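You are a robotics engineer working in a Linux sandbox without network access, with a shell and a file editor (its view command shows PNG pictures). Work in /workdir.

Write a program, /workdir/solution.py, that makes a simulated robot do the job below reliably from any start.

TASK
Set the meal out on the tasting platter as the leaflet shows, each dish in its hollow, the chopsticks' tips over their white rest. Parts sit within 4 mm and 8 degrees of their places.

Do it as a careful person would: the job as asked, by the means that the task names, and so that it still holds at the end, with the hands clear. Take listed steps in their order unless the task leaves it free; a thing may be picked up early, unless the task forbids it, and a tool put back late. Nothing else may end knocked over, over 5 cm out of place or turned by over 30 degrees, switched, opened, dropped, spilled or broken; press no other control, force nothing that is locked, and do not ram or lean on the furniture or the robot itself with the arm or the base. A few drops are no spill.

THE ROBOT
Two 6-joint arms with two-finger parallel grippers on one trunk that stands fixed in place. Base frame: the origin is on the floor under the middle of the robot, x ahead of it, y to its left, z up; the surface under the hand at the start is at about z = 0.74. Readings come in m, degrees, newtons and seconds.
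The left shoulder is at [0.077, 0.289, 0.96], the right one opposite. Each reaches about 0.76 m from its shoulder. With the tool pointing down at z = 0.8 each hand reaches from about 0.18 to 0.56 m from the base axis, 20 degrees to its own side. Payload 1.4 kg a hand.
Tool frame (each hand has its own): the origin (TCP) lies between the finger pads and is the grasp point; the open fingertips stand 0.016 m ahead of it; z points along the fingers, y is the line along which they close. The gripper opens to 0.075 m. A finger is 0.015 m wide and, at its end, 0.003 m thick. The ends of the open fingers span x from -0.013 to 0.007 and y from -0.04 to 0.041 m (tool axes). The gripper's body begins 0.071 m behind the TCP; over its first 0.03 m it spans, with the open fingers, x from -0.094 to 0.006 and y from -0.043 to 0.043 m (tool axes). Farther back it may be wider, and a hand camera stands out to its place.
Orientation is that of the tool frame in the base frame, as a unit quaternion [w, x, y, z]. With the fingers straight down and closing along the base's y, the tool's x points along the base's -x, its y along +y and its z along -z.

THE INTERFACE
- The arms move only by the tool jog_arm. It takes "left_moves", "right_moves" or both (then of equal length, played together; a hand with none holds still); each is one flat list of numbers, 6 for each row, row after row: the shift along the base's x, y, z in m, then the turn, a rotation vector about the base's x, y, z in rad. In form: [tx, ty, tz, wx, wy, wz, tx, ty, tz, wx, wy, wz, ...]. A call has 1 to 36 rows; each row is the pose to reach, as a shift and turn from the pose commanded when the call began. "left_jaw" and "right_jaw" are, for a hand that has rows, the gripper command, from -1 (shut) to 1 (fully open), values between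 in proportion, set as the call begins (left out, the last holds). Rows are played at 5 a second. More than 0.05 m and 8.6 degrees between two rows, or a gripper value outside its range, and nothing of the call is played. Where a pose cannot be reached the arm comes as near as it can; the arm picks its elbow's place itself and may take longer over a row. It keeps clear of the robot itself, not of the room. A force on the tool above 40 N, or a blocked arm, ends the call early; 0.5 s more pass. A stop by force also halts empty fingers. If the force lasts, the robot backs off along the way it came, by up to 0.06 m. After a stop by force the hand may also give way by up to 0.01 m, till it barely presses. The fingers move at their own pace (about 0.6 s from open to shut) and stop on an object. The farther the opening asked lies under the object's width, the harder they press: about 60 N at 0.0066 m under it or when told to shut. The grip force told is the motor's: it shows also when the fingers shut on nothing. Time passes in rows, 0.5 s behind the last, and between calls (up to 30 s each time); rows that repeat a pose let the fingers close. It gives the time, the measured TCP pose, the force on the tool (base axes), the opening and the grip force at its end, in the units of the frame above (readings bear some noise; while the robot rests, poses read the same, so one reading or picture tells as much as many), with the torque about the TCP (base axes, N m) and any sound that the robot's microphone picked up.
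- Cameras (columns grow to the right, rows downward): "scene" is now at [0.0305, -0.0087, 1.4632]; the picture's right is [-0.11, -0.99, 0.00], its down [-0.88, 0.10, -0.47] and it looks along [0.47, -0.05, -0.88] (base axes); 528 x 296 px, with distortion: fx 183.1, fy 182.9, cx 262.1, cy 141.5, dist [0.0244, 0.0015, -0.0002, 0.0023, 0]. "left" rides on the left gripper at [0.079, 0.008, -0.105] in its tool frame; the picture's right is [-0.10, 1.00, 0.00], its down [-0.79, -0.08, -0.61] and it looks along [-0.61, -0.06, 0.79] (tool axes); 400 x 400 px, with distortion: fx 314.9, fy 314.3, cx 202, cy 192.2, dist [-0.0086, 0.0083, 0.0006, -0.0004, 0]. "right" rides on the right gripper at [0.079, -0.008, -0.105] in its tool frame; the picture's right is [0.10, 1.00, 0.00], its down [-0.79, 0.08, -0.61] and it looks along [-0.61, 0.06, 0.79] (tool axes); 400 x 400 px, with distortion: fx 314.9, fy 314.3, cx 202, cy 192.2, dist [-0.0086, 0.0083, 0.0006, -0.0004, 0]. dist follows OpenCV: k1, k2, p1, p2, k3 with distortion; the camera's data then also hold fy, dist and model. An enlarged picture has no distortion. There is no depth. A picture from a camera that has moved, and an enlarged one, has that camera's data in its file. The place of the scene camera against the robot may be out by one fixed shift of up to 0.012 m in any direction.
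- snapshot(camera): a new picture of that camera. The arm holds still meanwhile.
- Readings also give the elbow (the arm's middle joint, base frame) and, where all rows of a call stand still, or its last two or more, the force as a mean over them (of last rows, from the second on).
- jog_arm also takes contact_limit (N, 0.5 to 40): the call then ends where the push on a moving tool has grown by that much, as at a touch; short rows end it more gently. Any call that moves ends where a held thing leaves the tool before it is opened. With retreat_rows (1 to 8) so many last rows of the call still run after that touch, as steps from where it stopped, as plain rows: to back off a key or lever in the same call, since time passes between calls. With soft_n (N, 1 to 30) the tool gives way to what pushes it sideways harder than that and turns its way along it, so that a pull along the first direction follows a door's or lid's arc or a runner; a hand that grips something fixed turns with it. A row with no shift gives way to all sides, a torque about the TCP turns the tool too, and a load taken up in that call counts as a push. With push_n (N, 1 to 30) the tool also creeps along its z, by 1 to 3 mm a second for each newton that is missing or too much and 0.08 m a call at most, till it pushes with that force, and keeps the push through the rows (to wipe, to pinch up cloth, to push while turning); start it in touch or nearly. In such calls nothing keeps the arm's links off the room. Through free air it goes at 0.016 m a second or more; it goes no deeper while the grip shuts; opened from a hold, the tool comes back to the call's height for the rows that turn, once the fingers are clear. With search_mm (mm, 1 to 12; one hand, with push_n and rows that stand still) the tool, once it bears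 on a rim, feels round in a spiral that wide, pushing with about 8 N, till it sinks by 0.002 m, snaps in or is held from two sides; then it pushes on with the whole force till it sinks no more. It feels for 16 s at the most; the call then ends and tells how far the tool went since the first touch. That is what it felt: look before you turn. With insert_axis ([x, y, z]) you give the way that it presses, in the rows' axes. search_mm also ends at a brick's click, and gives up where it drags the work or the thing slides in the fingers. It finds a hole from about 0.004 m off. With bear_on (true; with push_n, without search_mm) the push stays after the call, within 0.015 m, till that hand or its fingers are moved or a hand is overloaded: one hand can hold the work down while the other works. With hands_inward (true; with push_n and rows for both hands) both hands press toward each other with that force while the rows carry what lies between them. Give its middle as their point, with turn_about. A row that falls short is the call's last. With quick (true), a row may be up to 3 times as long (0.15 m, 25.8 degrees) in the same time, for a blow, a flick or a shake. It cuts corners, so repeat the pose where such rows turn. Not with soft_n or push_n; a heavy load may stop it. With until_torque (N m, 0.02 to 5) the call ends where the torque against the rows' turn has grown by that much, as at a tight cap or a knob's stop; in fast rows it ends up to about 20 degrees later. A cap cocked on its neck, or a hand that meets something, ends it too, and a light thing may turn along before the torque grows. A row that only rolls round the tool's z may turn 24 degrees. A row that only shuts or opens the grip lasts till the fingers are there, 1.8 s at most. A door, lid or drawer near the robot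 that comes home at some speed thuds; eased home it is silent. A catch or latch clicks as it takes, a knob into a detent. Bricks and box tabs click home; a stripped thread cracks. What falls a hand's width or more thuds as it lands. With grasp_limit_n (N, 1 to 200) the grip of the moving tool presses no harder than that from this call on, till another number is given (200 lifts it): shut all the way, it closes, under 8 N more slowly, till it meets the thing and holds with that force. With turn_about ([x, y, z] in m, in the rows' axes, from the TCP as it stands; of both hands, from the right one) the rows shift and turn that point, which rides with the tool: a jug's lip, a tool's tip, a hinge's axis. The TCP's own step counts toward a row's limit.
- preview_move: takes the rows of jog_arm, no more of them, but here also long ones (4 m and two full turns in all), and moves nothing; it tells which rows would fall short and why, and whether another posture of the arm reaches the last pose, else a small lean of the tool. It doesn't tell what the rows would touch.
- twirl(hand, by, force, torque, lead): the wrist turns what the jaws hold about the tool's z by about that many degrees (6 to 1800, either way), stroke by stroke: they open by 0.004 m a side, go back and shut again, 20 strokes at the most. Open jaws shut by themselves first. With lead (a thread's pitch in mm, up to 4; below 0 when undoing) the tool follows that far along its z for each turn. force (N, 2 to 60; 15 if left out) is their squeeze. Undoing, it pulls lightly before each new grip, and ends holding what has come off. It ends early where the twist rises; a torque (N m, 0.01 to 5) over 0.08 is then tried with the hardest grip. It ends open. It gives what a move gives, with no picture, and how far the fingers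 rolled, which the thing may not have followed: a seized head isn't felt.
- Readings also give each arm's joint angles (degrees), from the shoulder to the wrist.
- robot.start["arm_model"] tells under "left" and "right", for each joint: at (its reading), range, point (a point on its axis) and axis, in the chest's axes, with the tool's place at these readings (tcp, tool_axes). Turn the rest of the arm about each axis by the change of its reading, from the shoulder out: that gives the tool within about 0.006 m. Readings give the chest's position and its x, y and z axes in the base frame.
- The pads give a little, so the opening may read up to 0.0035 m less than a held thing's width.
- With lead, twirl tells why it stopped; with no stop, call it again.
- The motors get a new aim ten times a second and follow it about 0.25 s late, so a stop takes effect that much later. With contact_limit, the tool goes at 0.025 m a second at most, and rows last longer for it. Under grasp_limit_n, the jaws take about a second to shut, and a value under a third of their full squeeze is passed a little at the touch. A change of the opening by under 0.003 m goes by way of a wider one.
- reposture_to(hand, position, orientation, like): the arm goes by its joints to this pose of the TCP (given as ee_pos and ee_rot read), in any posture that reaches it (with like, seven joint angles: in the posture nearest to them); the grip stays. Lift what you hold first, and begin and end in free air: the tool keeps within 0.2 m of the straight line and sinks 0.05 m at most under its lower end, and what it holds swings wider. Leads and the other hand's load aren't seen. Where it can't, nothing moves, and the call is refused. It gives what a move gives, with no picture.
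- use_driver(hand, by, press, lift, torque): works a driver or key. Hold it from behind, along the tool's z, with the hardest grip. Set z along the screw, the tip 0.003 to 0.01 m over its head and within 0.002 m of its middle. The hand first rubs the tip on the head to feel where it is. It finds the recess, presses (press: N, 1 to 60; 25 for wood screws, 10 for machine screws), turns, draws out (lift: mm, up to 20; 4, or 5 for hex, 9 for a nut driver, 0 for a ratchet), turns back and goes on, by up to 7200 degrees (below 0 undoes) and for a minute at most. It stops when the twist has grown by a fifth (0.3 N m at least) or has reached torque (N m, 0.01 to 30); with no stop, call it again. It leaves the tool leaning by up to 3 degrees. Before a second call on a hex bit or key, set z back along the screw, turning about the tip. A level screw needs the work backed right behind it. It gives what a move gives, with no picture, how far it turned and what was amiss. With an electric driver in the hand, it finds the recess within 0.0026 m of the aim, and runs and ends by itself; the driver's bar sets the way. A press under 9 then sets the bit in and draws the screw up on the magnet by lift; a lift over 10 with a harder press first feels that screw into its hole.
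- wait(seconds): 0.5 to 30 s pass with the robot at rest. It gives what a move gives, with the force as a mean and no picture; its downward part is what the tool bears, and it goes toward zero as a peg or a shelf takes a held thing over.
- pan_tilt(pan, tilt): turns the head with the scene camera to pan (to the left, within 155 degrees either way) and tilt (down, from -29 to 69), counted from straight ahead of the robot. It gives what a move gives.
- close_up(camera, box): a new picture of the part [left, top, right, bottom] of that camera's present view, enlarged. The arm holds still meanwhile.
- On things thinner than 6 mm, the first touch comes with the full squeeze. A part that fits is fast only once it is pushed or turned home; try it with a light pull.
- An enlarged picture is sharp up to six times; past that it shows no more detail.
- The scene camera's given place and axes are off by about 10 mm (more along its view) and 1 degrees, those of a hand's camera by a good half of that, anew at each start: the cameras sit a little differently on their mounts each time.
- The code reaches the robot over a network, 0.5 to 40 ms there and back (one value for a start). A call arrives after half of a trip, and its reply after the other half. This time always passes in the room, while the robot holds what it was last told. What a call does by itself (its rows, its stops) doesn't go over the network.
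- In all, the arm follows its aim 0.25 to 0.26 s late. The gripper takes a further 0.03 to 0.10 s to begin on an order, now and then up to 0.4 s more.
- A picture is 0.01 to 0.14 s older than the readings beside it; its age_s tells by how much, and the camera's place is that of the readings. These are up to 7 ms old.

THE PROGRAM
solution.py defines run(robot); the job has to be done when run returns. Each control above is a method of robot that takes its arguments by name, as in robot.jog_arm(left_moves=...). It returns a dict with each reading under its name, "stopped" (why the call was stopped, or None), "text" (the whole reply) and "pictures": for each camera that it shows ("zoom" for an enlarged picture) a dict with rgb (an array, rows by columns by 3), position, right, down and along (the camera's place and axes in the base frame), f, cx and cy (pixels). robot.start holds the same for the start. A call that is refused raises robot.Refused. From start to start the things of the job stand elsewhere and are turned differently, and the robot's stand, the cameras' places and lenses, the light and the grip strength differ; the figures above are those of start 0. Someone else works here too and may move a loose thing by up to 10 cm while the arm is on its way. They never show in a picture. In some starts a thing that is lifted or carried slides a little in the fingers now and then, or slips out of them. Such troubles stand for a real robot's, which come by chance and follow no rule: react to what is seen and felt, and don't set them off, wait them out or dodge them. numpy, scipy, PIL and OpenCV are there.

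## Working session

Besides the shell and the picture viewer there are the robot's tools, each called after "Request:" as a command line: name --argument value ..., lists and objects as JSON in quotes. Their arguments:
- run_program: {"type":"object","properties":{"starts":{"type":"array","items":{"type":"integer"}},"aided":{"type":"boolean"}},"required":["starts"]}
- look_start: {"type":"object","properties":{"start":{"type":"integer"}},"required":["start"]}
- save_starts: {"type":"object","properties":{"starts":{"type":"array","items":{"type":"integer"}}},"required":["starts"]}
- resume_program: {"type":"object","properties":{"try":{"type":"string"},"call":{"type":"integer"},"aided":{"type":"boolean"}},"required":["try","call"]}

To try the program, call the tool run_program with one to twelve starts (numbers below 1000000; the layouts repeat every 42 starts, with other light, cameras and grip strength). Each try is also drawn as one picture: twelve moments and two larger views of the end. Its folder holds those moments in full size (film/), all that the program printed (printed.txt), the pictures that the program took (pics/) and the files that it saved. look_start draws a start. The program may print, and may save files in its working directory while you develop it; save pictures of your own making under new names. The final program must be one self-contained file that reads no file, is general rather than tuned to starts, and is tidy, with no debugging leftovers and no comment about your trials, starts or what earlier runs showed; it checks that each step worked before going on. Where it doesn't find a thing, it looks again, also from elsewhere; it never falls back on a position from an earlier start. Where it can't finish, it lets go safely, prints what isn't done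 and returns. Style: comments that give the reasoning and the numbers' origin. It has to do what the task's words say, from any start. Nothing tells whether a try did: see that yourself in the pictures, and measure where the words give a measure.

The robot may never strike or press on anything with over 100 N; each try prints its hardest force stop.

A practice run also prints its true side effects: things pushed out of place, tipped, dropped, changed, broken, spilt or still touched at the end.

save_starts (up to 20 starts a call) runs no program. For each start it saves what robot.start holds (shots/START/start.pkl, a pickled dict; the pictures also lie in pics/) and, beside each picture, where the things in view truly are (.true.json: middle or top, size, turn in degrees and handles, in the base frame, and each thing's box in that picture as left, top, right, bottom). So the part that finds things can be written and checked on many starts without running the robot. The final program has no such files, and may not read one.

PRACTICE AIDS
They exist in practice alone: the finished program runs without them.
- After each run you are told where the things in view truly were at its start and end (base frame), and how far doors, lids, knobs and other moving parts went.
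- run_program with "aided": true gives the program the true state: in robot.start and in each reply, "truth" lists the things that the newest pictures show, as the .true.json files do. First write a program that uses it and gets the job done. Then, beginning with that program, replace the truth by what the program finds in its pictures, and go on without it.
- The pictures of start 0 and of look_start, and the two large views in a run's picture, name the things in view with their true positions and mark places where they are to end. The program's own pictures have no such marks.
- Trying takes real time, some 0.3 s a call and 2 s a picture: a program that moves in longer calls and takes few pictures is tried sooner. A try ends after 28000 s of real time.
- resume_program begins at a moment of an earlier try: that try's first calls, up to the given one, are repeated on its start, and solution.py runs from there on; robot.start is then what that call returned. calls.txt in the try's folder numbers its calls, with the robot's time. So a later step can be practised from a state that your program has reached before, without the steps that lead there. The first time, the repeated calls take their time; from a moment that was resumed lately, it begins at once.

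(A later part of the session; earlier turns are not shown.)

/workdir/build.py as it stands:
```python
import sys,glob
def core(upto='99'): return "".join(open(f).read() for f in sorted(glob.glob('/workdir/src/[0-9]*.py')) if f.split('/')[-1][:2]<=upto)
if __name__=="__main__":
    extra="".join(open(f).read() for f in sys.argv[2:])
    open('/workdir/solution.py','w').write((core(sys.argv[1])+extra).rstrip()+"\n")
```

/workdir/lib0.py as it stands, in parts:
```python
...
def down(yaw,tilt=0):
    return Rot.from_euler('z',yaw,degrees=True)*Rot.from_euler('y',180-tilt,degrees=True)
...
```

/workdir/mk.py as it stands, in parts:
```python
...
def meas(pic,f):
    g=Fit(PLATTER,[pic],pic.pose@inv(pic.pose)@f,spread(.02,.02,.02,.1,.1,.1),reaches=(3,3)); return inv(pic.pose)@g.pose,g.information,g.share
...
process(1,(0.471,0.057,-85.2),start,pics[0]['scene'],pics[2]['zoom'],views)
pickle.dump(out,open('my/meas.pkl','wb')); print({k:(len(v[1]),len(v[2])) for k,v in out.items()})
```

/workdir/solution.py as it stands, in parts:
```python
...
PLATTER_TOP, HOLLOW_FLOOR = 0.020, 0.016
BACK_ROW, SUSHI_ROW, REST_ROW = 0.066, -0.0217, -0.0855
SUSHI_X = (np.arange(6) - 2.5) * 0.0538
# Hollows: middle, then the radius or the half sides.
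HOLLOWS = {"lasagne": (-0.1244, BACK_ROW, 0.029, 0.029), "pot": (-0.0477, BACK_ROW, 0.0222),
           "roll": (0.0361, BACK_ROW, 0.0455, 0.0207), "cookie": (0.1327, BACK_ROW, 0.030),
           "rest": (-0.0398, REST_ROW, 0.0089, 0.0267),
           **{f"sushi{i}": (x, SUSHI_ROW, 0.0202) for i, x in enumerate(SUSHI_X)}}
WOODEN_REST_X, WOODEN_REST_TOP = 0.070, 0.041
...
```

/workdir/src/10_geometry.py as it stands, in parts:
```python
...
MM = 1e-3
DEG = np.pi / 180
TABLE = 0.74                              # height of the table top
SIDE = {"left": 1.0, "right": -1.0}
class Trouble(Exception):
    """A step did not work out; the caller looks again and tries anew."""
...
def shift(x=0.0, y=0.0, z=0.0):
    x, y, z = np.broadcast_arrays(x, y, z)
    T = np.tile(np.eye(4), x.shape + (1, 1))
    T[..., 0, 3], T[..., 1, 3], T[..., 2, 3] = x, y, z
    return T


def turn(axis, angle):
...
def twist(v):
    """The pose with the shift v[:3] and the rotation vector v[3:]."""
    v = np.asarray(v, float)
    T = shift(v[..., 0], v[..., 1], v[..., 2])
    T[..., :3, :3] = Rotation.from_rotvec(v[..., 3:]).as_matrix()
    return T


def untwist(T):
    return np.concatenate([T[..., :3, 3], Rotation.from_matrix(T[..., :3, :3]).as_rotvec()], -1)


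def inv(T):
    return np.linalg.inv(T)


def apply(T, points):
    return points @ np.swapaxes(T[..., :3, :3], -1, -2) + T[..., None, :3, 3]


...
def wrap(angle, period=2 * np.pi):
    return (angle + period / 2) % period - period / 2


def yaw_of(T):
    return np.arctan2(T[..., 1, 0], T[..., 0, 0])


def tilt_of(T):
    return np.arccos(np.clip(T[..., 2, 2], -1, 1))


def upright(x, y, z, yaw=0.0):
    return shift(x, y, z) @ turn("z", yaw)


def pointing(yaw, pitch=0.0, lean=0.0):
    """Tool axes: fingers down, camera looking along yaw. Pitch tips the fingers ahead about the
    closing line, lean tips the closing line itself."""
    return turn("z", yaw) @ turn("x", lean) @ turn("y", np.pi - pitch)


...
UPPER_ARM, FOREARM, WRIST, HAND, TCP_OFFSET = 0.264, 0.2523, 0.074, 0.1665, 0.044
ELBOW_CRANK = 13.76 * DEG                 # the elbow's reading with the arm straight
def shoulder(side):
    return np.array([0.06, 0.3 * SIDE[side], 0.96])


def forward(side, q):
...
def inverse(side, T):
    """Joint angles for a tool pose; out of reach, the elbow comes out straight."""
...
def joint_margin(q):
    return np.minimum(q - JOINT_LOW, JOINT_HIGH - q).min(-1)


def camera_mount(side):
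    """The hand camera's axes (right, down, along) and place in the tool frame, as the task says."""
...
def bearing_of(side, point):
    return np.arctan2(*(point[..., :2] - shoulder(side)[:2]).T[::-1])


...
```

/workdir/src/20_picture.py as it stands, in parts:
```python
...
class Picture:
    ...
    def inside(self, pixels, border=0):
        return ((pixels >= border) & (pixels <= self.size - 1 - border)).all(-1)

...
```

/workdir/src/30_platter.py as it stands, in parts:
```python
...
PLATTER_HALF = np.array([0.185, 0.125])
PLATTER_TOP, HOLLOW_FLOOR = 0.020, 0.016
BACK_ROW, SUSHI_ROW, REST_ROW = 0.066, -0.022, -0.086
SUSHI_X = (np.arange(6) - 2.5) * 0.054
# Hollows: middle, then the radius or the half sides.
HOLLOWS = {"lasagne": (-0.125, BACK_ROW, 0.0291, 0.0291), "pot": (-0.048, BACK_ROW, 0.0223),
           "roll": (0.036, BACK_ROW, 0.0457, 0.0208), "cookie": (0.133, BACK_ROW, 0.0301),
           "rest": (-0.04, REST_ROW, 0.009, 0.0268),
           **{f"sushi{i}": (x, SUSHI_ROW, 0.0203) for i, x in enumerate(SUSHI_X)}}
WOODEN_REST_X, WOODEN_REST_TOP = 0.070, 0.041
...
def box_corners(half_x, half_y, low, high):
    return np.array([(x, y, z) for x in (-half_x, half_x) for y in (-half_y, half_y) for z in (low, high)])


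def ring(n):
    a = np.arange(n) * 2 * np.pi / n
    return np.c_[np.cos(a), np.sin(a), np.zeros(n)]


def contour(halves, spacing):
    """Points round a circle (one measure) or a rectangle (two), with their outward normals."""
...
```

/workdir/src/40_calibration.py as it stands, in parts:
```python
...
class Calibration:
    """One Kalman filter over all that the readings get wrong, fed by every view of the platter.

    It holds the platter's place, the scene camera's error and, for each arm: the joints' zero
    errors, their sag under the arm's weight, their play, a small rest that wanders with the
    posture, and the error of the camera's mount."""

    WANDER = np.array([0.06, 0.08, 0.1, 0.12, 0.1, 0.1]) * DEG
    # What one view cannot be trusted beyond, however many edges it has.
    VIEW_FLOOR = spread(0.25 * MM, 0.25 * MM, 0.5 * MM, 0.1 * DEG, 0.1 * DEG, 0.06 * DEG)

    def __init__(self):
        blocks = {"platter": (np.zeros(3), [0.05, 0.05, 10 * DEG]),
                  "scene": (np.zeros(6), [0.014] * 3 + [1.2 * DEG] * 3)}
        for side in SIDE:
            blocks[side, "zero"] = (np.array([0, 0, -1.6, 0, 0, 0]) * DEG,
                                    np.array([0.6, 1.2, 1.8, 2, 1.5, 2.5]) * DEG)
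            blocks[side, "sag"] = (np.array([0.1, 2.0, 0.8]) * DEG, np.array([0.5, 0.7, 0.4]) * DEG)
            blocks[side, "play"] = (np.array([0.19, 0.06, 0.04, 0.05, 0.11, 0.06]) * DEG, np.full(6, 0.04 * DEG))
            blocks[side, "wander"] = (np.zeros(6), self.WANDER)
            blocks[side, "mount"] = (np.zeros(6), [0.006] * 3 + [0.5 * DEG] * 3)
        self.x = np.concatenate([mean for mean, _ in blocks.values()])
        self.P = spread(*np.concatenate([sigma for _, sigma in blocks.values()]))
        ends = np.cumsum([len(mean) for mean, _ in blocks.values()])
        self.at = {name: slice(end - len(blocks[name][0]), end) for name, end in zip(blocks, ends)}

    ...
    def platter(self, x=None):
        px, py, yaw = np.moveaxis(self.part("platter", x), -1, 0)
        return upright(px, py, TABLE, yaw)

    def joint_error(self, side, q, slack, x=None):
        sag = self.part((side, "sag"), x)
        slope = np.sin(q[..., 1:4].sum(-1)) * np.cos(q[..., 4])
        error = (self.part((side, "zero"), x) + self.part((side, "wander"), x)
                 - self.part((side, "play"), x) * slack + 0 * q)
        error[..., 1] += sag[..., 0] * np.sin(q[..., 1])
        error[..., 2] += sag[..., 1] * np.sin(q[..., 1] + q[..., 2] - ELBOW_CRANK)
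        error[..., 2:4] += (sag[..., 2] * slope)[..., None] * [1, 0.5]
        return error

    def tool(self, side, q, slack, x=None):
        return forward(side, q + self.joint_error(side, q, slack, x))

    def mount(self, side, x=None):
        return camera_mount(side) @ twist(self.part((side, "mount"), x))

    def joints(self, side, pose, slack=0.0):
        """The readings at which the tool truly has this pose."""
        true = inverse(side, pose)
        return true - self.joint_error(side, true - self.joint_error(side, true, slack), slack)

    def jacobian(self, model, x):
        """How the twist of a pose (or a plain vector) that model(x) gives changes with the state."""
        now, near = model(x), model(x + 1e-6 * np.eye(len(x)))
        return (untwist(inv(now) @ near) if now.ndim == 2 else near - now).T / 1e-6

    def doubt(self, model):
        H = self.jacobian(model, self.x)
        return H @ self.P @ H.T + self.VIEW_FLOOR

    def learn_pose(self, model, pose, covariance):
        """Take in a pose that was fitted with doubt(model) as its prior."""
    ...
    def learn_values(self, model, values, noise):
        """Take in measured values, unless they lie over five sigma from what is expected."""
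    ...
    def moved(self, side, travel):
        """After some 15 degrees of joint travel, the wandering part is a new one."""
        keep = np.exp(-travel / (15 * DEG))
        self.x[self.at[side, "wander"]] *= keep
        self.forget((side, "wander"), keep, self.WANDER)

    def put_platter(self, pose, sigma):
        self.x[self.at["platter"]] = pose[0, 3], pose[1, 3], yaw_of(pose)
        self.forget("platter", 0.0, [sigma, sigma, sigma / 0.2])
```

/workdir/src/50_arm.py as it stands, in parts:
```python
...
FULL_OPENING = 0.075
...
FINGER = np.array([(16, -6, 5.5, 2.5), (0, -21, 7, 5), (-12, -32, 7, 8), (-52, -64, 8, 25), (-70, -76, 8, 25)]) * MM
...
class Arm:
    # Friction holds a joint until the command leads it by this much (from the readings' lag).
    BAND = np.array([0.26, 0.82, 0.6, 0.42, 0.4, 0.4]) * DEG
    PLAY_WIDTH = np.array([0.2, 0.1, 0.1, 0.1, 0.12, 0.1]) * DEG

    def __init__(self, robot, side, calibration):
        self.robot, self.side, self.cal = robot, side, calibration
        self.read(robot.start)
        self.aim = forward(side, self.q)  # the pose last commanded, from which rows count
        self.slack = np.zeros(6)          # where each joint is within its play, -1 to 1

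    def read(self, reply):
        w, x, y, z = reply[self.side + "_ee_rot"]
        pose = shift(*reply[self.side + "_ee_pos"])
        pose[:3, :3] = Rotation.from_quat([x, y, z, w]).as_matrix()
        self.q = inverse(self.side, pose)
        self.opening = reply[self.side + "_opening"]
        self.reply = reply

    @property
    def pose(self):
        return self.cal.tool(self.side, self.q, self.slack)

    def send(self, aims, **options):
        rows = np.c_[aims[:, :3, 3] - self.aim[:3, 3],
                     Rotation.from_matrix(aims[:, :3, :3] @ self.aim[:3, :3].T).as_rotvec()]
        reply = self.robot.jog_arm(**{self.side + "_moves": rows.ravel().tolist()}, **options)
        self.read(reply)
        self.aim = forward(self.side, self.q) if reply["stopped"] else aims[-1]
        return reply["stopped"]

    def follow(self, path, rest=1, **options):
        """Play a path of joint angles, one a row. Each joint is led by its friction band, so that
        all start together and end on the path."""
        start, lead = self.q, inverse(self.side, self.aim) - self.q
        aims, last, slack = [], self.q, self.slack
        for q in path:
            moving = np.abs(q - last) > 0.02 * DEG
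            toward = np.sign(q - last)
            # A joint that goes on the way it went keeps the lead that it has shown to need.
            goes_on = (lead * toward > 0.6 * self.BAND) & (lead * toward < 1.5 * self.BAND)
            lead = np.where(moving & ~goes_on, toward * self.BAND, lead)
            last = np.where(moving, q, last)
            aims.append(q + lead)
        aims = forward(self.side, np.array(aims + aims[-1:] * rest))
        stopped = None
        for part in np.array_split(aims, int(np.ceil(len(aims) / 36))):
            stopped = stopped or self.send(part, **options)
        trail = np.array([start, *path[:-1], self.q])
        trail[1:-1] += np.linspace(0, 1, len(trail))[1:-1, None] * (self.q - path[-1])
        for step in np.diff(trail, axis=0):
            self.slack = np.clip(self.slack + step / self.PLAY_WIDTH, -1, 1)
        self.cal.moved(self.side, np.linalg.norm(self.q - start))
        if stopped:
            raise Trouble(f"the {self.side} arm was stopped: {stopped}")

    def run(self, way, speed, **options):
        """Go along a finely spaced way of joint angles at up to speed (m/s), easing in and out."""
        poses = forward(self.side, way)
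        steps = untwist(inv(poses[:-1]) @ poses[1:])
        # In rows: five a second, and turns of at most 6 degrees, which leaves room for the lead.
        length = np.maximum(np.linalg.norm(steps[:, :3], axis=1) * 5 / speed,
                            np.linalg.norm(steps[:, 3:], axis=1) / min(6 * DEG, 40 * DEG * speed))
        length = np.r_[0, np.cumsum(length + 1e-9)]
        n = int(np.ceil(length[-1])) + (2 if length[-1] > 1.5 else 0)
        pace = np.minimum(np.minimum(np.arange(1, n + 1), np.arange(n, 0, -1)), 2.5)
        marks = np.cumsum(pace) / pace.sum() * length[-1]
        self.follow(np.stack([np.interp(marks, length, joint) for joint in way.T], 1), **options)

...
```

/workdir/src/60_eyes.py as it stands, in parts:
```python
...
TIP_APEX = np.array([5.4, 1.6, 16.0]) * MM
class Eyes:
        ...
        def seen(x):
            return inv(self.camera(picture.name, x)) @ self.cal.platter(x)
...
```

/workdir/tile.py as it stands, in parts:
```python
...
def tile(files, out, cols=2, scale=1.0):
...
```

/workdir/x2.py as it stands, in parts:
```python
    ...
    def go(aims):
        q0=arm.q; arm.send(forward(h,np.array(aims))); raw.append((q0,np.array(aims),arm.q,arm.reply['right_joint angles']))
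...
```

```bash
cd /workdir && python3 - <<'EOF'
p='src/30_platter.py'; s=open(p).read()
s=s.replace("0.066, -0.022, -0.086","0.066, -0.0217, -0.0855").replace("* 0.054","* 0.0538").replace("(-0.125, BACK_ROW, 0.0291, 0.0291)","(-0.1244, BACK_ROW, 0.029, 0.029)").replace("(-0.048, BACK_ROW, 0.0223)","(-0.0477, BACK_ROW, 0.0222)")
s=s.replace("(0.036, BACK_ROW, 0.0457, 0.0208)","(0.0361, BACK_ROW, 0.0455, 0.0207)").replace("(0.133, BACK_ROW, 0.0301)","(0.1327, BACK_ROW, 0.030)").replace("(-0.04, REST_ROW, 0.009, 0.0268)","(-0.0398, REST_ROW, 0.0089, 0.0267)").replace("SUSHI_ROW, 0.0203","SUSHI_ROW, 0.0202")
open(p,'w').write(s)
p='src/40_calibration.py'; s=open(p).read()
a=s.index('            blocks[side, "zero"]'); b=s.index('            blocks[side, "play"]')
s=s[:a]+'''            blocks[side, "base"] = ([3 * MM, 0, -6 * MM, 0, -1.1 * DEG, 0], [9 * MM, 3 * MM, 3 * MM] + [0.4 * DEG] * 3)
            blocks[side, "zero"] = (np.array([0, 0.6, -0.7, 0, 0, 0]) * DEG,
                                    np.array([0.3, 0.7, 0.7, 2.5, 1.2, 2.5]) * DEG)
            blocks[side, "sag"] = (np.array([0.3, 0.55, 0.75, 0.85]) * DEG, np.array([0.12, 0.3, 0.2, 0.2]) * DEG)
'''+s[b:]
a=s.index('    def joint_error('); b=s.index('    def jacobian(')
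s=s[:a]+'''    def joint_error(self, side, q, slack, x=None):
        slope = q[..., 1:4].sum(-1)
        # How far upper arm, forearm and hand stand out from the joints that carry them.
        upper, fore = np.sin(q[..., 1]), np.sin(q[..., 1] + q[..., 2] - ELBOW_CRANK)
        hand = np.sin(slope) * np.cos(q[..., 4])
        load = np.stack([upper + 0.6 * fore + 0.18 * hand, fore + 0.3 * hand, hand,
                         np.cos(slope) * np.sin(q[..., 4])], -1)
        error = (self.part((side, "zero"), x) + self.part((side, "wander"), x)
                 - self.part((side, "play"), x) * slack + 0 * q)
        error[..., 1:5] += self.part((side, "sag"), x) * load
        return error

    def base(self, side, x=None):
        return shift(*shoulder(side)) @ twist(self.part((side, "base"), x)) @ shift(*-shoulder(side))

    def tool(self, side, q, slack, x=None):
        return self.base(side, x) @ forward(side, q + self.joint_error(side, q, slack, x))

    def mount(self, side, x=None):
        return camera_mount(side) @ twist(self.part((side, "mount"), x))

    def joints(self, side, pose, slack=0.0):
        """The readings at which the tool truly has this pose."""
        true = inverse(side, inv(self.base(side)) @ pose)
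        return true - self.joint_error(side, true - self.joint_error(side, true, slack), slack)

'''+s[b:]
s=s.replace("""for each arm: the joints' zero
    errors, their sag under the arm's weight, their play, a small rest that wanders with the
    posture, and the error of the camera's mount.""","""for each arm: the error of
    its base, the joints' zero errors, their sag under the arm's weight, their play, a small rest
    that wanders with the posture, and the error of the camera's mount.""")
open(p,'w').write(s)
p='src/50_arm.py'; s=open(p).read()
a=s.index("    # Friction holds"); b=s.index("    def read(")
s=s[:a]+'''    # Friction holds a joint until the command leads it by this much (from the readings' lag).
    BAND = np.array([0.26, 0.83, 0.5, 0.36, 0.3, 0.33]) * DEG
    PLAY_WIDTH = np.array([0.2, 0.1, 0.1, 0.1, 0.12, 0.1]) * DEG

    def __init__(self, robot, side, calibration):
        self.robot, self.side, self.cal = robot, side, calibration
        self.read(robot.start)
        self.aim = forward(side, self.q)  # the pose last commanded, from which rows count
        self.band = self.BAND.copy()
        self.droop = np.zeros(6)          # the lead at the middle of the band
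        self.slack = np.zeros(6)          # where each joint is within its play, -1 to 1

'''+s[b:]
a=s.index("    def follow("); b=s.index("    def run(")
s=s[:a]+'''    def follow(self, path, learn=True, **options):
        """Play a path of joint angles, one a row. Each joint is led by its friction band, so that
        all start together and end on the path; a joint with next to no way to go is left alone."""
        trail = np.array([self.q, *path])
        steps = np.diff(trail, axis=0)
        busy = np.ptp(trail, axis=0) > 0.1 * DEG
        heading, headings = np.sign(steps.sum(0)) * busy, []
        for step in steps:
            heading = np.where(busy & (np.abs(step) > 0.02 * DEG), np.sign(step), heading)
            headings.append(heading)
        aims = forward(self.side, path + self.droop + self.band * headings)
        aims = np.concatenate([aims, aims[-1:]])
        stopped = None
        for part in np.array_split(aims, int(np.ceil(len(aims) / 36))):
            stopped = stopped or self.send(part, **options)
        miss = path[-1] - self.q
        for step in steps:
            self.slack = np.clip(self.slack + (step - miss / len(steps)) / self.PLAY_WIDTH, -1, 1)
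        self.cal.moved(self.side, np.linalg.norm(self.q - trail[0]))
        if stopped:
            raise Trouble(f"the {self.side} arm was stopped: {stopped}")
        if learn:
            miss = np.clip(miss, -0.6 * DEG, 0.6 * DEG) * (np.abs(steps[-4:].sum(0)) > 0.3 * DEG)
            self.droop += 0.35 * miss
            self.band += 0.06 * miss * heading

'''+s[b:]
open(p,'w').write(s)
EOF
cat > t2.py <<'EOF'
import build,pickle,sys
exec(build.core())
np.set_printoptions(precision=2,suppress=True,linewidth=220)
D=pickle.load(open('my/meas.pkl','rb'))
for st in (0,3,1):
    cal=Calibration(); t=D[st,'left'][0]; cal.put_platter(upright(t[0]+.008,t[1]-.008,0,t[2]*DEG),0.014)
    for h in SIDE:
        truth,M,tips=D[st,h]; E=[]
        for op,uv in tips:
            T=np.array([TIP_APEX*(1,s,1)+(0,s*op/2,0) for s in(-1,1)])
            def rays(x):
                d=apply(inv(cal.mount(h,x)),T); return (d[...,:2]/d[...,2:]).reshape(*d.shape[:-2],4)
            cal.learn_values(rays,uv.ravel(),0.7/315)
        for q,sl,rel,info,share in M:
            cal.moved(h,1); seen=lambda x: inv(cal.tool(h,q,sl,x)@cal.mount(h,x))@cal.platter(x)
            S=cal.doubt(seen); C=np.linalg.inv(np.linalg.inv(S)+info); pred=seen(cal.x); r=untwist(inv(pred)@rel); post=pred@twist(C@info@r)
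            tcp=inv(cal.mount(h))[:,3]; E.append(np.r_[(inv(pred)@tcp-inv(post)@tcp)[:3]*1e3,r@np.linalg.inv(S+np.linalg.inv(info))@r]); cal.learn_pose(seen,post,C)
        E=np.array(E); print(st,h,'rms after 5',np.sqrt((E[5:,:3]**2).mean(0)),'chi2',np.median(E[:,3]),E[:8,3],'platter err',(cal.x[:2]-t[:2])*1e3,cal.x[2]/DEG-t[2],np.sqrt(np.diag(cal.P)[:2])*1e3)
EOF
python3 t2.py
```

```text
0 left rms after 5 [0.35 0.44 0.41] chi2 1.4867711244448993 [0.6  1.93 2.32 2.61 0.53 0.71 2.03 2.12] platter err [ 3.73 -2.52] -0.292794041222848 [7.95 4.57]
0 right rms after 5 [0.38 0.43 0.3 ] chi2 1.3890396061992716 [1.64 8.54 4.16 0.47 1.5  2.47 1.37 1.21] platter err [-0.16 -2.11] -0.31436851478881067 [5.83 3.27]
3 left rms after 5 [0.47 0.43 0.54] chi2 2.162252746334116 [0.79 2.78 5.55 4.02 2.15 1.97 1.38 2.08] platter err [ 2.19 -0.55] 0.036317056041880846 [7.79 4.48]
3 right rms after 5 [0.47 0.5  0.4 ] chi2 1.7286230817488368 [2.11 4.02 1.24 1.46 1.34 1.21 0.85 1.01] platter err [5.24 0.18] 0.13057376710746382 [5.81 3.23]
1 left rms after 5 [0.54 1.15 0.94] chi2 4.967037465684542 [6.24 6.84 4.97 5.62 2.57 0.56 9.95 3.21] platter err [-11.7   -5.08] -0.3245328195124273 [7.74 4.31]
1 right rms after 5 [1.   0.74 0.48] chi2 3.3803421694478635 [6.18 3.27 3.38 3.88 1.38 1.68 6.52 3.07] platter err [-6.19  0.16] -0.15013808443592325 [5.84 3.12]
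```

```bash
cd /workdir && cat > t2.py <<'EOF'
import json,glob,numpy as np
np.set_printoptions(precision=3,suppress=True,linewidth=220)
for st in range(20):
    T={}
    for f in glob.glob(f'shots/{st}/pics/*.true.json'):
        tr=json.load(open(f)); tr=tr if isinstance(tr,list) else tr.get('things',tr)
        for t in tr: T[t['name'],tuple(t['centre'])]=t
    T=list(T.values()); pl=[t for t in T if 'platter' in t['name']][0]
    if st==0: print(sorted({(t['name'],tuple(t['size'])) for t in T}))
    o=[f"{t['name'][:9]} {np.array(t['centre'][:2])-(pl['centre'][:2] if 'tray' not in t['name'] and 'glass' not in t['name'] and 'bowl' not in t['name'] else 0)} {t['yaw']:.0f}" for t in T if not any(k in t['name'] for k in('sushi','platter','lasag','pot','roll','cookie','rest','red','tray'))]
    print(st,len(T),pl['centre'][:2],pl['yaw'],o)
EOF
python3 t2.py
```

```text
[('chopstick holder', (0.13, 0.052, 0.022)), ('chopstick rest', (0.016, 0.052, 0.022)), ('cucumber sushi piece', (0.038, 0.038, 0.025)), ('lasagne square', (0.054, 0.054, 0.036)), ('mint summer roll', (0.092, 0.042, 0.036)), ('nori sushi piece', (0.038, 0.038, 0.025)), ('peanut sauce pot', (0.055, 0.055, 0.033)), ('red chopstick', (0.21, 0.006, 0.006)), ('sesame sushi piece', (0.038, 0.038, 0.025)), ('small cookie sandwich', (0.057, 0.057, 0.034)), ('sushi tray', (0.16, 0.23, 0.011)), ('takeaway tray', (0.19, 0.23, 0.011)), ('tasting platter', (0.37, 0.25, 0.041))]
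0 16 [0.504, -0.111] -92.0 ['chopstick [-0.192  0.074] -83']
1 16 [0.471, 0.057] -85.0 ['chopstick [-0.182 -0.01 ] -90']
2 16 [0.555, -0.003] -90.0 []
3 16 [0.489, -0.007] -93.0 []
4 16 [0.518, -0.097] -90.0 ['chopstick [-0.198 -0.069] -76']
5 15 [0.501, 0.004] -91.0 ['chopstick [-0.207  0.048] -69']
6 16 [0.429, -0.051] -93.0 ['chopstick [-0.189  0.077] -96']
7 16 [0.512, -0.106] -90.0 ['chopstick [-0.2    0.021] -85']
8 16 [0.425, -0.011] -85.0 ['chopstick [-0.211  0.118] -79']
9 16 [0.519, -0.077] 90.0 ['chopstick [-0.21   0.019] -84']
10 16 [0.447, -0.06] -88.0 ['chopstick [-0.214  0.141] -98']
11 15 [0.476, 0.066] -90.0 ['chopstick [-0.188 -0.055] -90']
12 16 [0.489, 0.117] -90.0 ['chopstick [-0.167 -0.058] -91']
13 16 [0.549, 0.021] -88.0 ['chopstick [-0.233  0.049] -95']
14 16 [0.503, -0.035] -90.0 ['chopstick [-0.173  0.008] -94']
15 16 [0.46, -0.065] 94.0 ['chopstick [-0.191 -0.003] -88']
16 16 [0.41, 0.0] -90.0 ['chopstick [-0.193  0.03 ] -87']
17 16 [0.5, -0.052] -89.0 ['chopstick [-0.202  0.01 ] -81']
18 16 [0.446, 0.059] -91.0 ['chopstick [-0.225  0.037] -104', 'leaflet [0.278 0.072] -91']
19 16 [0.44, 0.101] -92.0 ['chopstick [-0.185  0.003] -95']
```

```bash
cd /workdir && cat > src/70_things.py <<'EOF'
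# ---------------------------------------------------------------- the things
# A thing's frame lies in the middle of its underside. A chopstick's x runs from tip to butt.

class Kind:
    """Measures of a thing, and the ways to take it and to put it down."""

    def __init__(self, name, halves, height, turns, tip_height, closings=(0,), offsets=(0,), pitches=(),
                 leans=(0,), skews=(0,), tips=(0,)):
        self.name, self.halves, self.height = name, halves, height
        self.round = len(halves) == 1
        self.half_x, self.half_y = halves[0], halves[-1]
        self.turns = turn("z", np.arange(turns) * 2 * np.pi / turns)          # leave it the same
        rim = contour(halves, 8 * MM)[0]
        self.hull = np.r_[rim, rim + (0, 0, height)]
        # Holds: the tool's pose on the thing, with the fingertips tip_height over its underside.
        forms = np.array([(closing, offset, pitch) for closing in closings for offset in offsets
                          for pitch in (0, 10, 20, 28, 35, 40, 44, 48, 51, *pitches)], float)
        yaw, offset, pitch = (forms * (DEG, MM, DEG)).T
        level = tip_height + 8 * MM * np.cos(pitch) + 7.5 * MM * np.abs(np.sin(pitch))
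        self.holds = shift(offset, 0, level) @ pointing(yaw, pitch) @ shift(*-PAD_MIDDLE)
        self.hold_costs = (pitch / (30 * DEG)) ** 2 + np.abs(offset - offset[0]) / 0.05
        self.pick_ways = self.ways(leans, skews, 8 if height > 0.01 else 25)
        self.put_ways = self.ways(tips, (0,), 6 if height > 0.01 else 25)

    def ways(self, leans, skews, scale):
        """Turns of the thing that a hold may be applied to, with their costs. Where reach is
        short, a long thing is taken a little aslant or askew; the pads set it straight."""
        pairs = np.array([(lean, skew) for lean in leans for skew in skews], float)
        middle = shift(z=self.height / 2)
        odd = middle @ turn("z", pairs[:, 1] * DEG) @ turn("x", pairs[:, 0] * DEG) @ inv(middle)
        costs = (pairs[:, 0] / scale) ** 2 + 2 * (pairs[:, 1] / 15) ** 2
        return (self.turns[:, None] @ odd).reshape(-1, 4, 4), np.tile(costs, len(self.turns))

    def width(self, hold):
        """The thing's extent between the pads."""
        return np.ptp(self.hull @ hold[..., :3, 1, None], axis=-2)[..., 0]


def either_way(*values):
    return (0, *values, *-np.array(values))


PAD_MIDDLE = np.array([-2, 0, 8]) * MM    # in the tool frame
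SUSHI = {name: Kind(name + " sushi", (0.019,), 0.025, 24, 0.011) for name in ("nori", "cucumber", "sesame")}
LASAGNE = Kind("lasagne", (0.027, 0.027), 0.036, 4, 0.014, skews=either_way(12))
POT = Kind("sauce pot", (0.0275,), 0.033, 24, 0.014)
COOKIE = Kind("cookie", (0.0285,), 0.034, 24, 0.014)
ROLL = Kind("summer roll", (0.046, 0.021), 0.036, 2, 0.010, offsets=either_way(16), pitches=(-15, -30),
            leans=either_way(7, 14), skews=either_way(15, 30), tips=either_way(4, 8))
REST = Kind("white rest", (0.008, 0.026), 0.022, 2, 0.009, closings=(90, 0), pitches=(-15, -30), tips=either_way(4))
STICK = Kind("chopstick", (0.105, 0.003), 0.006, 1, -0.004, closings=(0, 180), offsets=(15, -5, 35),
             pitches=(-15, -30, -40), leans=either_way(10, 20, 30), tips=either_way(10, 20, 30))
STICK_SEAT = 0.034                        # a chopstick's underside over the table, on the rests
STICK_GAP = 0.024                         # between the rests' two grooves

# The leaflet's steps 2 to 8: for each the kinds and their places on the platter.
SUSHI_ORDER = ("nori", "cucumber", "sesame", "sesame", "nori", "cucumber")


def in_hollow(kind, name):
    return kind, shift(*HOLLOWS[name][:2], HOLLOW_FLOOR)


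STEPS = [[in_hollow(LASAGNE, "lasagne"), in_hollow(POT, "pot")],
         [in_hollow(COOKIE, "cookie"), in_hollow(ROLL, "roll")],
         *[[in_hollow(kind, f"sushi{i}") for i, there in enumerate(SUSHI_ORDER) if there == name]
           for name, kind in SUSHI.items()],
         [in_hollow(REST, "rest")],
         [(STICK, shift(0, REST_ROW + side * STICK_GAP / 2, STICK_SEAT)) for side in (1, -1)]]


class Thing:
    def __init__(self, kind, pose):
        self.kind, self.pose = kind, pose
        self.place = None                 # its place on the platter, once it is there

    @property
    def hull(self):
        return apply(self.pose, self.kind.hull)

    @property
    def block(self):
        kind = self.kind
        return block(self.pose, kind.half_x, kind.half_y, self.hull[:, 2].max(), kind.half_x * kind.round)


def block(pose, half_x, half_y, top, corner=0.0):
    """An obstacle: an upright box with rounded corners that reaches from the table to top."""
    return np.array([pose[0, 3], pose[1, 3], yaw_of(pose), half_x, half_y, top, corner])


def clearance(points, blocks):
    """For each set of points the least distance to the table and the blocks, below 0 inside."""
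    least = points[..., 2].min(-1) - TABLE
    low, high = points.reshape(-1, 3).min(0) - 0.03, points.reshape(-1, 3).max(0) + 0.03
    for x, y, yaw, half_x, half_y, top, corner in blocks:
        reach = np.hypot(half_x, half_y)
        if top < low[2] or (low[:2] > (x + reach, y + reach)).any() or (high[:2] < (x - reach, y - reach)).any():
            continue
        d = np.abs((points[..., :2] - (x, y)) @ turn("z", yaw)[:2, :2]) - (half_x - corner, half_y - corner)
        aside = np.hypot(*np.moveaxis(np.maximum(d, 0), -1, 0)) + np.minimum(d.max(-1), 0) - corner
        above = points[..., 2] - top
        distance = np.where((aside > 0) & (above > 0), np.hypot(aside, above), np.maximum(aside, above))
        least = np.minimum(least, distance.min(-1))
    return least


EOF
cat > src/75_planner.py <<'EOF'
# ---------------------------------------------------------------- planning

def hand_points():
    """Points on the hand's surface in the tool frame, and how far each moves with the opening."""
    z = np.array([16, 10, 3, -5, -14, -26, -40, -55, -70]) * MM
    x0, x1, thick = (np.interp(-z, -FINGER[:, 0], column) for column in FINGER[:, 1:].T)
    finger = np.array([(x, y, z[i]) for i in range(len(z)) for x in np.linspace(x0[i], x1[i], 3 + i // 3)
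                       for y in ((0, thick[i]) if i < 4 else (thick[i],))])
    body = np.array([(x, y, z) for x in (-0.094, -0.06, -0.025, 0.008) for y in (-0.05, 0, 0.05) for z in (-0.07, -0.1)])
    wrist = np.concatenate([0.042 * ring(6) + (-TCP_OFFSET, 0, z) for z in (-0.14, -0.19, -0.25)])
    # The camera is a cube of 22 mm behind its lens, on a stalk; it sits 8 mm off to either side.
    camera = np.concatenate([apply(camera_mount(side), box_corners(0.011, 0.011, -0.026, -0.004)) for side in SIDE])
    stalk = np.array([(x, 0, -0.11) for x in (0.03, 0.055)])
    rigid = np.concatenate([body, wrist, camera, stalk])
    points = np.concatenate([finger, finger * (1, -1, 1), rigid])
    return points, np.outer(np.r_[np.full(len(finger), 0.5), np.full(len(finger), -0.5), np.zeros(len(rigid))], (0, 1, 0))


HAND_POINTS, HAND_SPREAD = hand_points()
TRAY_RIM = 0.011
LIFT = 0.045                              # the hand comes and goes upright over this height


def hand_at(poses, opening):
    return apply(poses, HAND_POINTS + HAND_SPREAD * np.asarray(opening)[..., None, None])


def opening_for(kind, hold, taking):
    """Wide enough to go over a thing whose place is known to some millimetres, or to let it go."""
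    spare = 0.016 if taking and kind is not STICK else 0.012 if taking else 0.009
    return np.minimum(kind.width(hold) + spare, FULL_OPENING)


class Planner:
    """Rates tool poses by reach and by room, and chooses arms and holds."""

    def __init__(self, calibration, world):
        self.cal, self.world = calibration, world

    def rate(self, side, poses, openings, blocks):
        """The cost of working at each pose; infinite where it is out of reach or there is no room."""
        shape, poses = poses.shape[:-2], poses.reshape(-1, 4, 4)
        openings = np.broadcast_to(openings, shape).ravel()
        q = self.cal.joints(side, poses)
        margin = np.minimum(joint_margin(q), joint_margin(self.cal.joints(side, shift(z=LIFT) @ poses)))
        costs, ok = np.full(len(poses), np.inf), margin > 0
        if ok.any():
            room = clearance(hand_at(poses[ok], openings[ok]), blocks)
            cost = 3 * np.clip(1 - room / (9 * MM), 0, 1) ** 2 + 1.5 * np.clip(1 - margin[ok] / (14 * DEG), 0, 1) ** 2
            costs[ok] = np.where(room > 1.5 * MM, cost + 0.1 * (q[ok, 5] / (60 * DEG)) ** 2, np.inf)
        return costs.reshape(shape)

    def picks(self, side, thing, pose):
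        """For each of the kind's holds, the best way to take the thing at this pose: costs and holds."""
        kind = thing.kind
        ways, way_costs = kind.pick_ways
        holds = ways @ kind.holds[:, None]
        costs = self.rate(side, pose @ holds, opening_for(kind, holds, True), self.world.blocks(thing, pose))
        costs += way_costs + 0.5 * kind.hold_costs[:, None]
        best = np.arange(len(holds)), costs.argmin(1)
        return costs[best], holds[best]

    def puts(self, side, thing, holds, goal, any_yaw=False):
        """For each hold, the best way to put the thing down at the goal: costs and its poses."""
        kind = thing.kind
        ways, way_costs = kind.put_ways
        if any_yaw and not kind.round:
            ways, way_costs = turn("z", np.arange(24) * 15 * DEG), np.zeros(24)
        poses = goal @ ways @ holds[:, None]
        costs = self.rate(side, poses, opening_for(kind, holds, False)[:, None], self.world.blocks(thing, goal))
        # The flatter the camera looks over the platter, the less well it measures.
        costs += way_costs + (0 if any_yaw else 1) * ((np.pi - tilt_of(poses)) / (30 * DEG)) ** 2
        return costs.min(1), goal @ ways[costs.argmin(1)]

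    def direct(self, thing, pose, goal, sides=tuple(SIDE)):
        """The cheapest way to bring a thing from a pose to its goal with one hold: cost, arm, hold."""
        best = (np.inf, None, None)
        for side in sides:
            costs, holds = self.picks(side, thing, pose)
            ok = np.isfinite(costs)
            if ok.any():
                costs[ok] += self.puts(side, thing, holds[ok], goal)[0]
                if costs.min() < best[0]:
                    best = (costs.min(), side, holds[costs.argmin()])
        return best

    def relay(self, side, thing, hold, goal, spots):
        """A spot to set a held thing down from where it can be taken anew: cost and its pose there."""
        best, tried = (np.inf, None), 0
        for spot in spots:
            cost, pose = (value[0] for value in self.puts(side, thing, hold[None], spot, any_yaw=True))
            if np.isfinite(cost) and not self.world.crowded(thing, pose):
                cost += self.direct(thing, pose, goal)[0]
                best, tried = min(best, (cost, pose), key=lambda option: option[0]), tried + 1
                if best[0] < 1.5 or tried == 12:
                    break
        return best

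    def choose(self, thing, goal):
        """The arm and hold to take a thing with: straight to its goal, or else by way of a relay."""
        best = self.direct(thing, thing.pose, goal)
        if best[0] > RELAY_COST + 1:
            spots = self.world.spots(thing, goal)
            for side in SIDE:
                costs, holds = self.picks(side, thing, thing.pose)
                for i in np.argsort(costs)[:2]:
                    if costs[i] + RELAY_COST < best[0]:
                        cost = costs[i] + RELAY_COST + self.relay(side, thing, holds[i], goal, spots)[0]
                        best = min(best, (cost, side, holds[i]), key=lambda option: option[0])
        return best


RELAY_COST = 2.5


class World:
    """What stands on the table."""

    def __init__(self, calibration):
        self.cal, self.things, self.fixtures = calibration, [], []
        self.free_spots = np.zeros((0, 3))

    def blocks(self, but=None, at=None):
        platter = self.cal.platter()
        blocks = [block(platter, *PLATTER_HALF, TABLE + PLATTER_TOP),
                  block(platter @ shift(WOODEN_REST_X, REST_ROW), 0.008, 0.026, TABLE + WOODEN_REST_TOP)]
        return blocks + self.fixtures + [thing.block for thing in self.things if thing is not but]

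    def crowded(self, thing, pose):
        hull = apply(pose, thing.kind.hull)
        return clearance(hull + (0, 0, 0.012), self.blocks(thing)[1:]) < 0.011

    def spots(self, thing, goal):
        """Level places to set a thing down for a while, those nearest to a handy one first."""
        r = thing.kind.half_y if thing.kind is STICK else max(thing.kind.halves)
        flats = np.array([(x, y, PLATTER_TOP) for x in (-0.145, -0.115, -0.085, 0.015, 0.125, 0.145) for y in (-0.084,)])
        spots = np.concatenate([apply(self.cal.platter(), flats), self.free_spots])
        handy = (goal[:3, 3] + (0.35, goal[1, 3], TABLE)) / 2
        return shift(*spots[np.argsort(np.linalg.norm(spots - handy, axis=1))].T)


EOF
cat > plan_test.py <<'EOF'
import build,json,glob,time,sys
exec(build.core('75'))
np.set_printoptions(precision=3,suppress=True,linewidth=220)
NAMES={'nori':SUSHI['nori'],'cucumber':SUSHI['cucumber'],'sesame':SUSHI['sesame'],'lasagne':LASAGNE,'peanut':POT,'mint':ROLL,'small':COOKIE,'red':STICK}
def load(st):
    T={}
    for f in glob.glob(f'shots/{st}/pics/*.true.json'):
        tr=json.load(open(f)); tr=tr if isinstance(tr,list) else tr.get('things',tr)
        for t in tr: T[t['name'],tuple(t['centre'])]=t
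    return list(T.values())
def world_of(T):
    cal=Calibration(); pl=[t for t in T if 'platter' in t['name']][0]; cal.put_platter(upright(*pl['centre'][:2],0,pl['yaw']*DEG),1e-3); w=World(cal)
    for t in T:
        k=REST if t['name']=='chopstick rest' else NAMES.get(t['name'].split()[0]) if 'tray' not in t['name'] else None
        if k: w.things.append(Thing(k,upright(*t['centre'][:2],t['centre'][2]-k.height/2,t['yaw']*DEG)))
    s=[t for t in w.things if t.kind is STICK]; H=s[0].pose.copy(); H[:3,3]=(s[0].pose[:3,3]+s[-1].pose[:3,3])/2; H=H@shift(0.015)
    w.fixtures=[block(H@shift(x),0.008,0.026,TABLE+0.024) for x in(-.055,.055)]+[block(H,.065,.026,TABLE+.008),block(shift(pl['centre'][0]+.30,pl['centre'][1]),.08,.24,1.0)]
    return cal,w
def desc(side,T):
    y,l,p=Rotation.from_matrix((T@turn('y',np.pi))[:3,:3]).as_euler('ZXY'); return f"({wrap(y-bearing_of(side,T[:3,3]))/DEG:.0f},p{-p/DEG:.0f},l{l/DEG:.0f})"
def simulate(st,T,show=2.0):
    cal,w=world_of(T); pl=Planner(cal,w); out=[]; t0=time.time()
    for step in STEPS:
        step=list(step)
        while step:
            opts=[(pl.direct(t,t.pose,cal.platter()@g)[0],i,j) for i,(k,g) in enumerate(step) for j,t in enumerate(w.things) if t.kind is k and t.place is None]
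            if not opts: out.append('MISSING'); break
            _,i,j=min(opts); k,g=step.pop(i); t=w.things[j]; goal=cal.platter()@g
            c,side,hold=pl.choose(t,goal)
            if not np.isfinite(c): out.append(f'**{k.name[:6]} FAIL at {t.pose[:2,3]} pick {[pl.picks(s,t,t.pose)[0].min().round(1) for s in SIDE]}**')
            else:
                cp,pose=pl.puts(side,t,hold[None],goal); d=pl.direct(t,t.pose,goal)[0]
                if c>show: out.append(f'{k.name[:6]} {c:.1f}{side[0]} {desc(side,t.pose@hold)}'+(f'RELAY(d={d:.1f})' if c<d else desc(side,pose[0]@hold)))
            t.pose=goal; t.place=g
    print(st,'%.0fs'%(time.time()-t0),'; '.join(out))
if __name__=='__main__':
    for st in range(20): simulate(st,load(st),3)
EOF
python3 plan_test.py
```

```text
0 6s MISSING
1 6s lasagn 3.2l (-23,p44,l0)(19,p44,l0); summer 3.4r (14,p40,l0)(63,p40,l0)
2 8s sauce  3.2r (-1,p44,l-0)(-2,p44,l0); lasagn 3.9r (9,p10,l0)RELAY(d=inf); summer 9.2r (-29,p48,l0)(67,p48,l-8); cucumb 3.1l (29,p40,l0)(-17,p40,l0)
3 6s lasagn 3.6r (36,p0,l0)RELAY(d=5.4)
4 7s nori s 5.1l (4,p51,l0)RELAY(d=5.5)
5 11s lasagn 3.2r (-5,p0,l0)RELAY(d=inf); summer 4.7r (54,p48,l0)(63,p48,l0); MISSING
6 6s cookie 5.8r (60,p51,l0)RELAY(d=6.1); MISSING
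7 5s MISSING; nori s 3.1l (-51,p40,l0)(4,p40,l0); cucumb 4.1l (-6,p51,l0)RELAY(d=4.7)
8 6s 
9 5s summer 5.3r (121,p-30,l-7)(-121,p-30,l-3); MISSING; cucumb 4.5l (-1,p48,l0)(29,p48,l0)
10 7s 
11 6s MISSING; nori s 3.4l (-8,p44,l0)(-1,p44,l0); MISSING
12 10s summer 4.7r (-106,p-15,l0)RELAY(d=5.1); MISSING
13 8s sauce  3.4r (-6,p44,l0)(-2,p44,l0); lasagn 3.8r (31,p0,l0)RELAY(d=inf); **summer FAIL at [ 0.511 -0.461] pick [np.float64(inf), np.float64(0.1)]**
14 9s lasagn 3.3r (22,p10,l0)RELAY(d=4.1)
15 5s nori s 4.1l (7,p44,l0)(-22,p44,l0)
16 6s MISSING
17 7s lasagn 3.3r (10,p44,l0)(-36,p44,l0); summer 7.1r (44,p51,l0)(55,p51,l0)
18 5s MISSING; MISSING
19 6s MISSING
```

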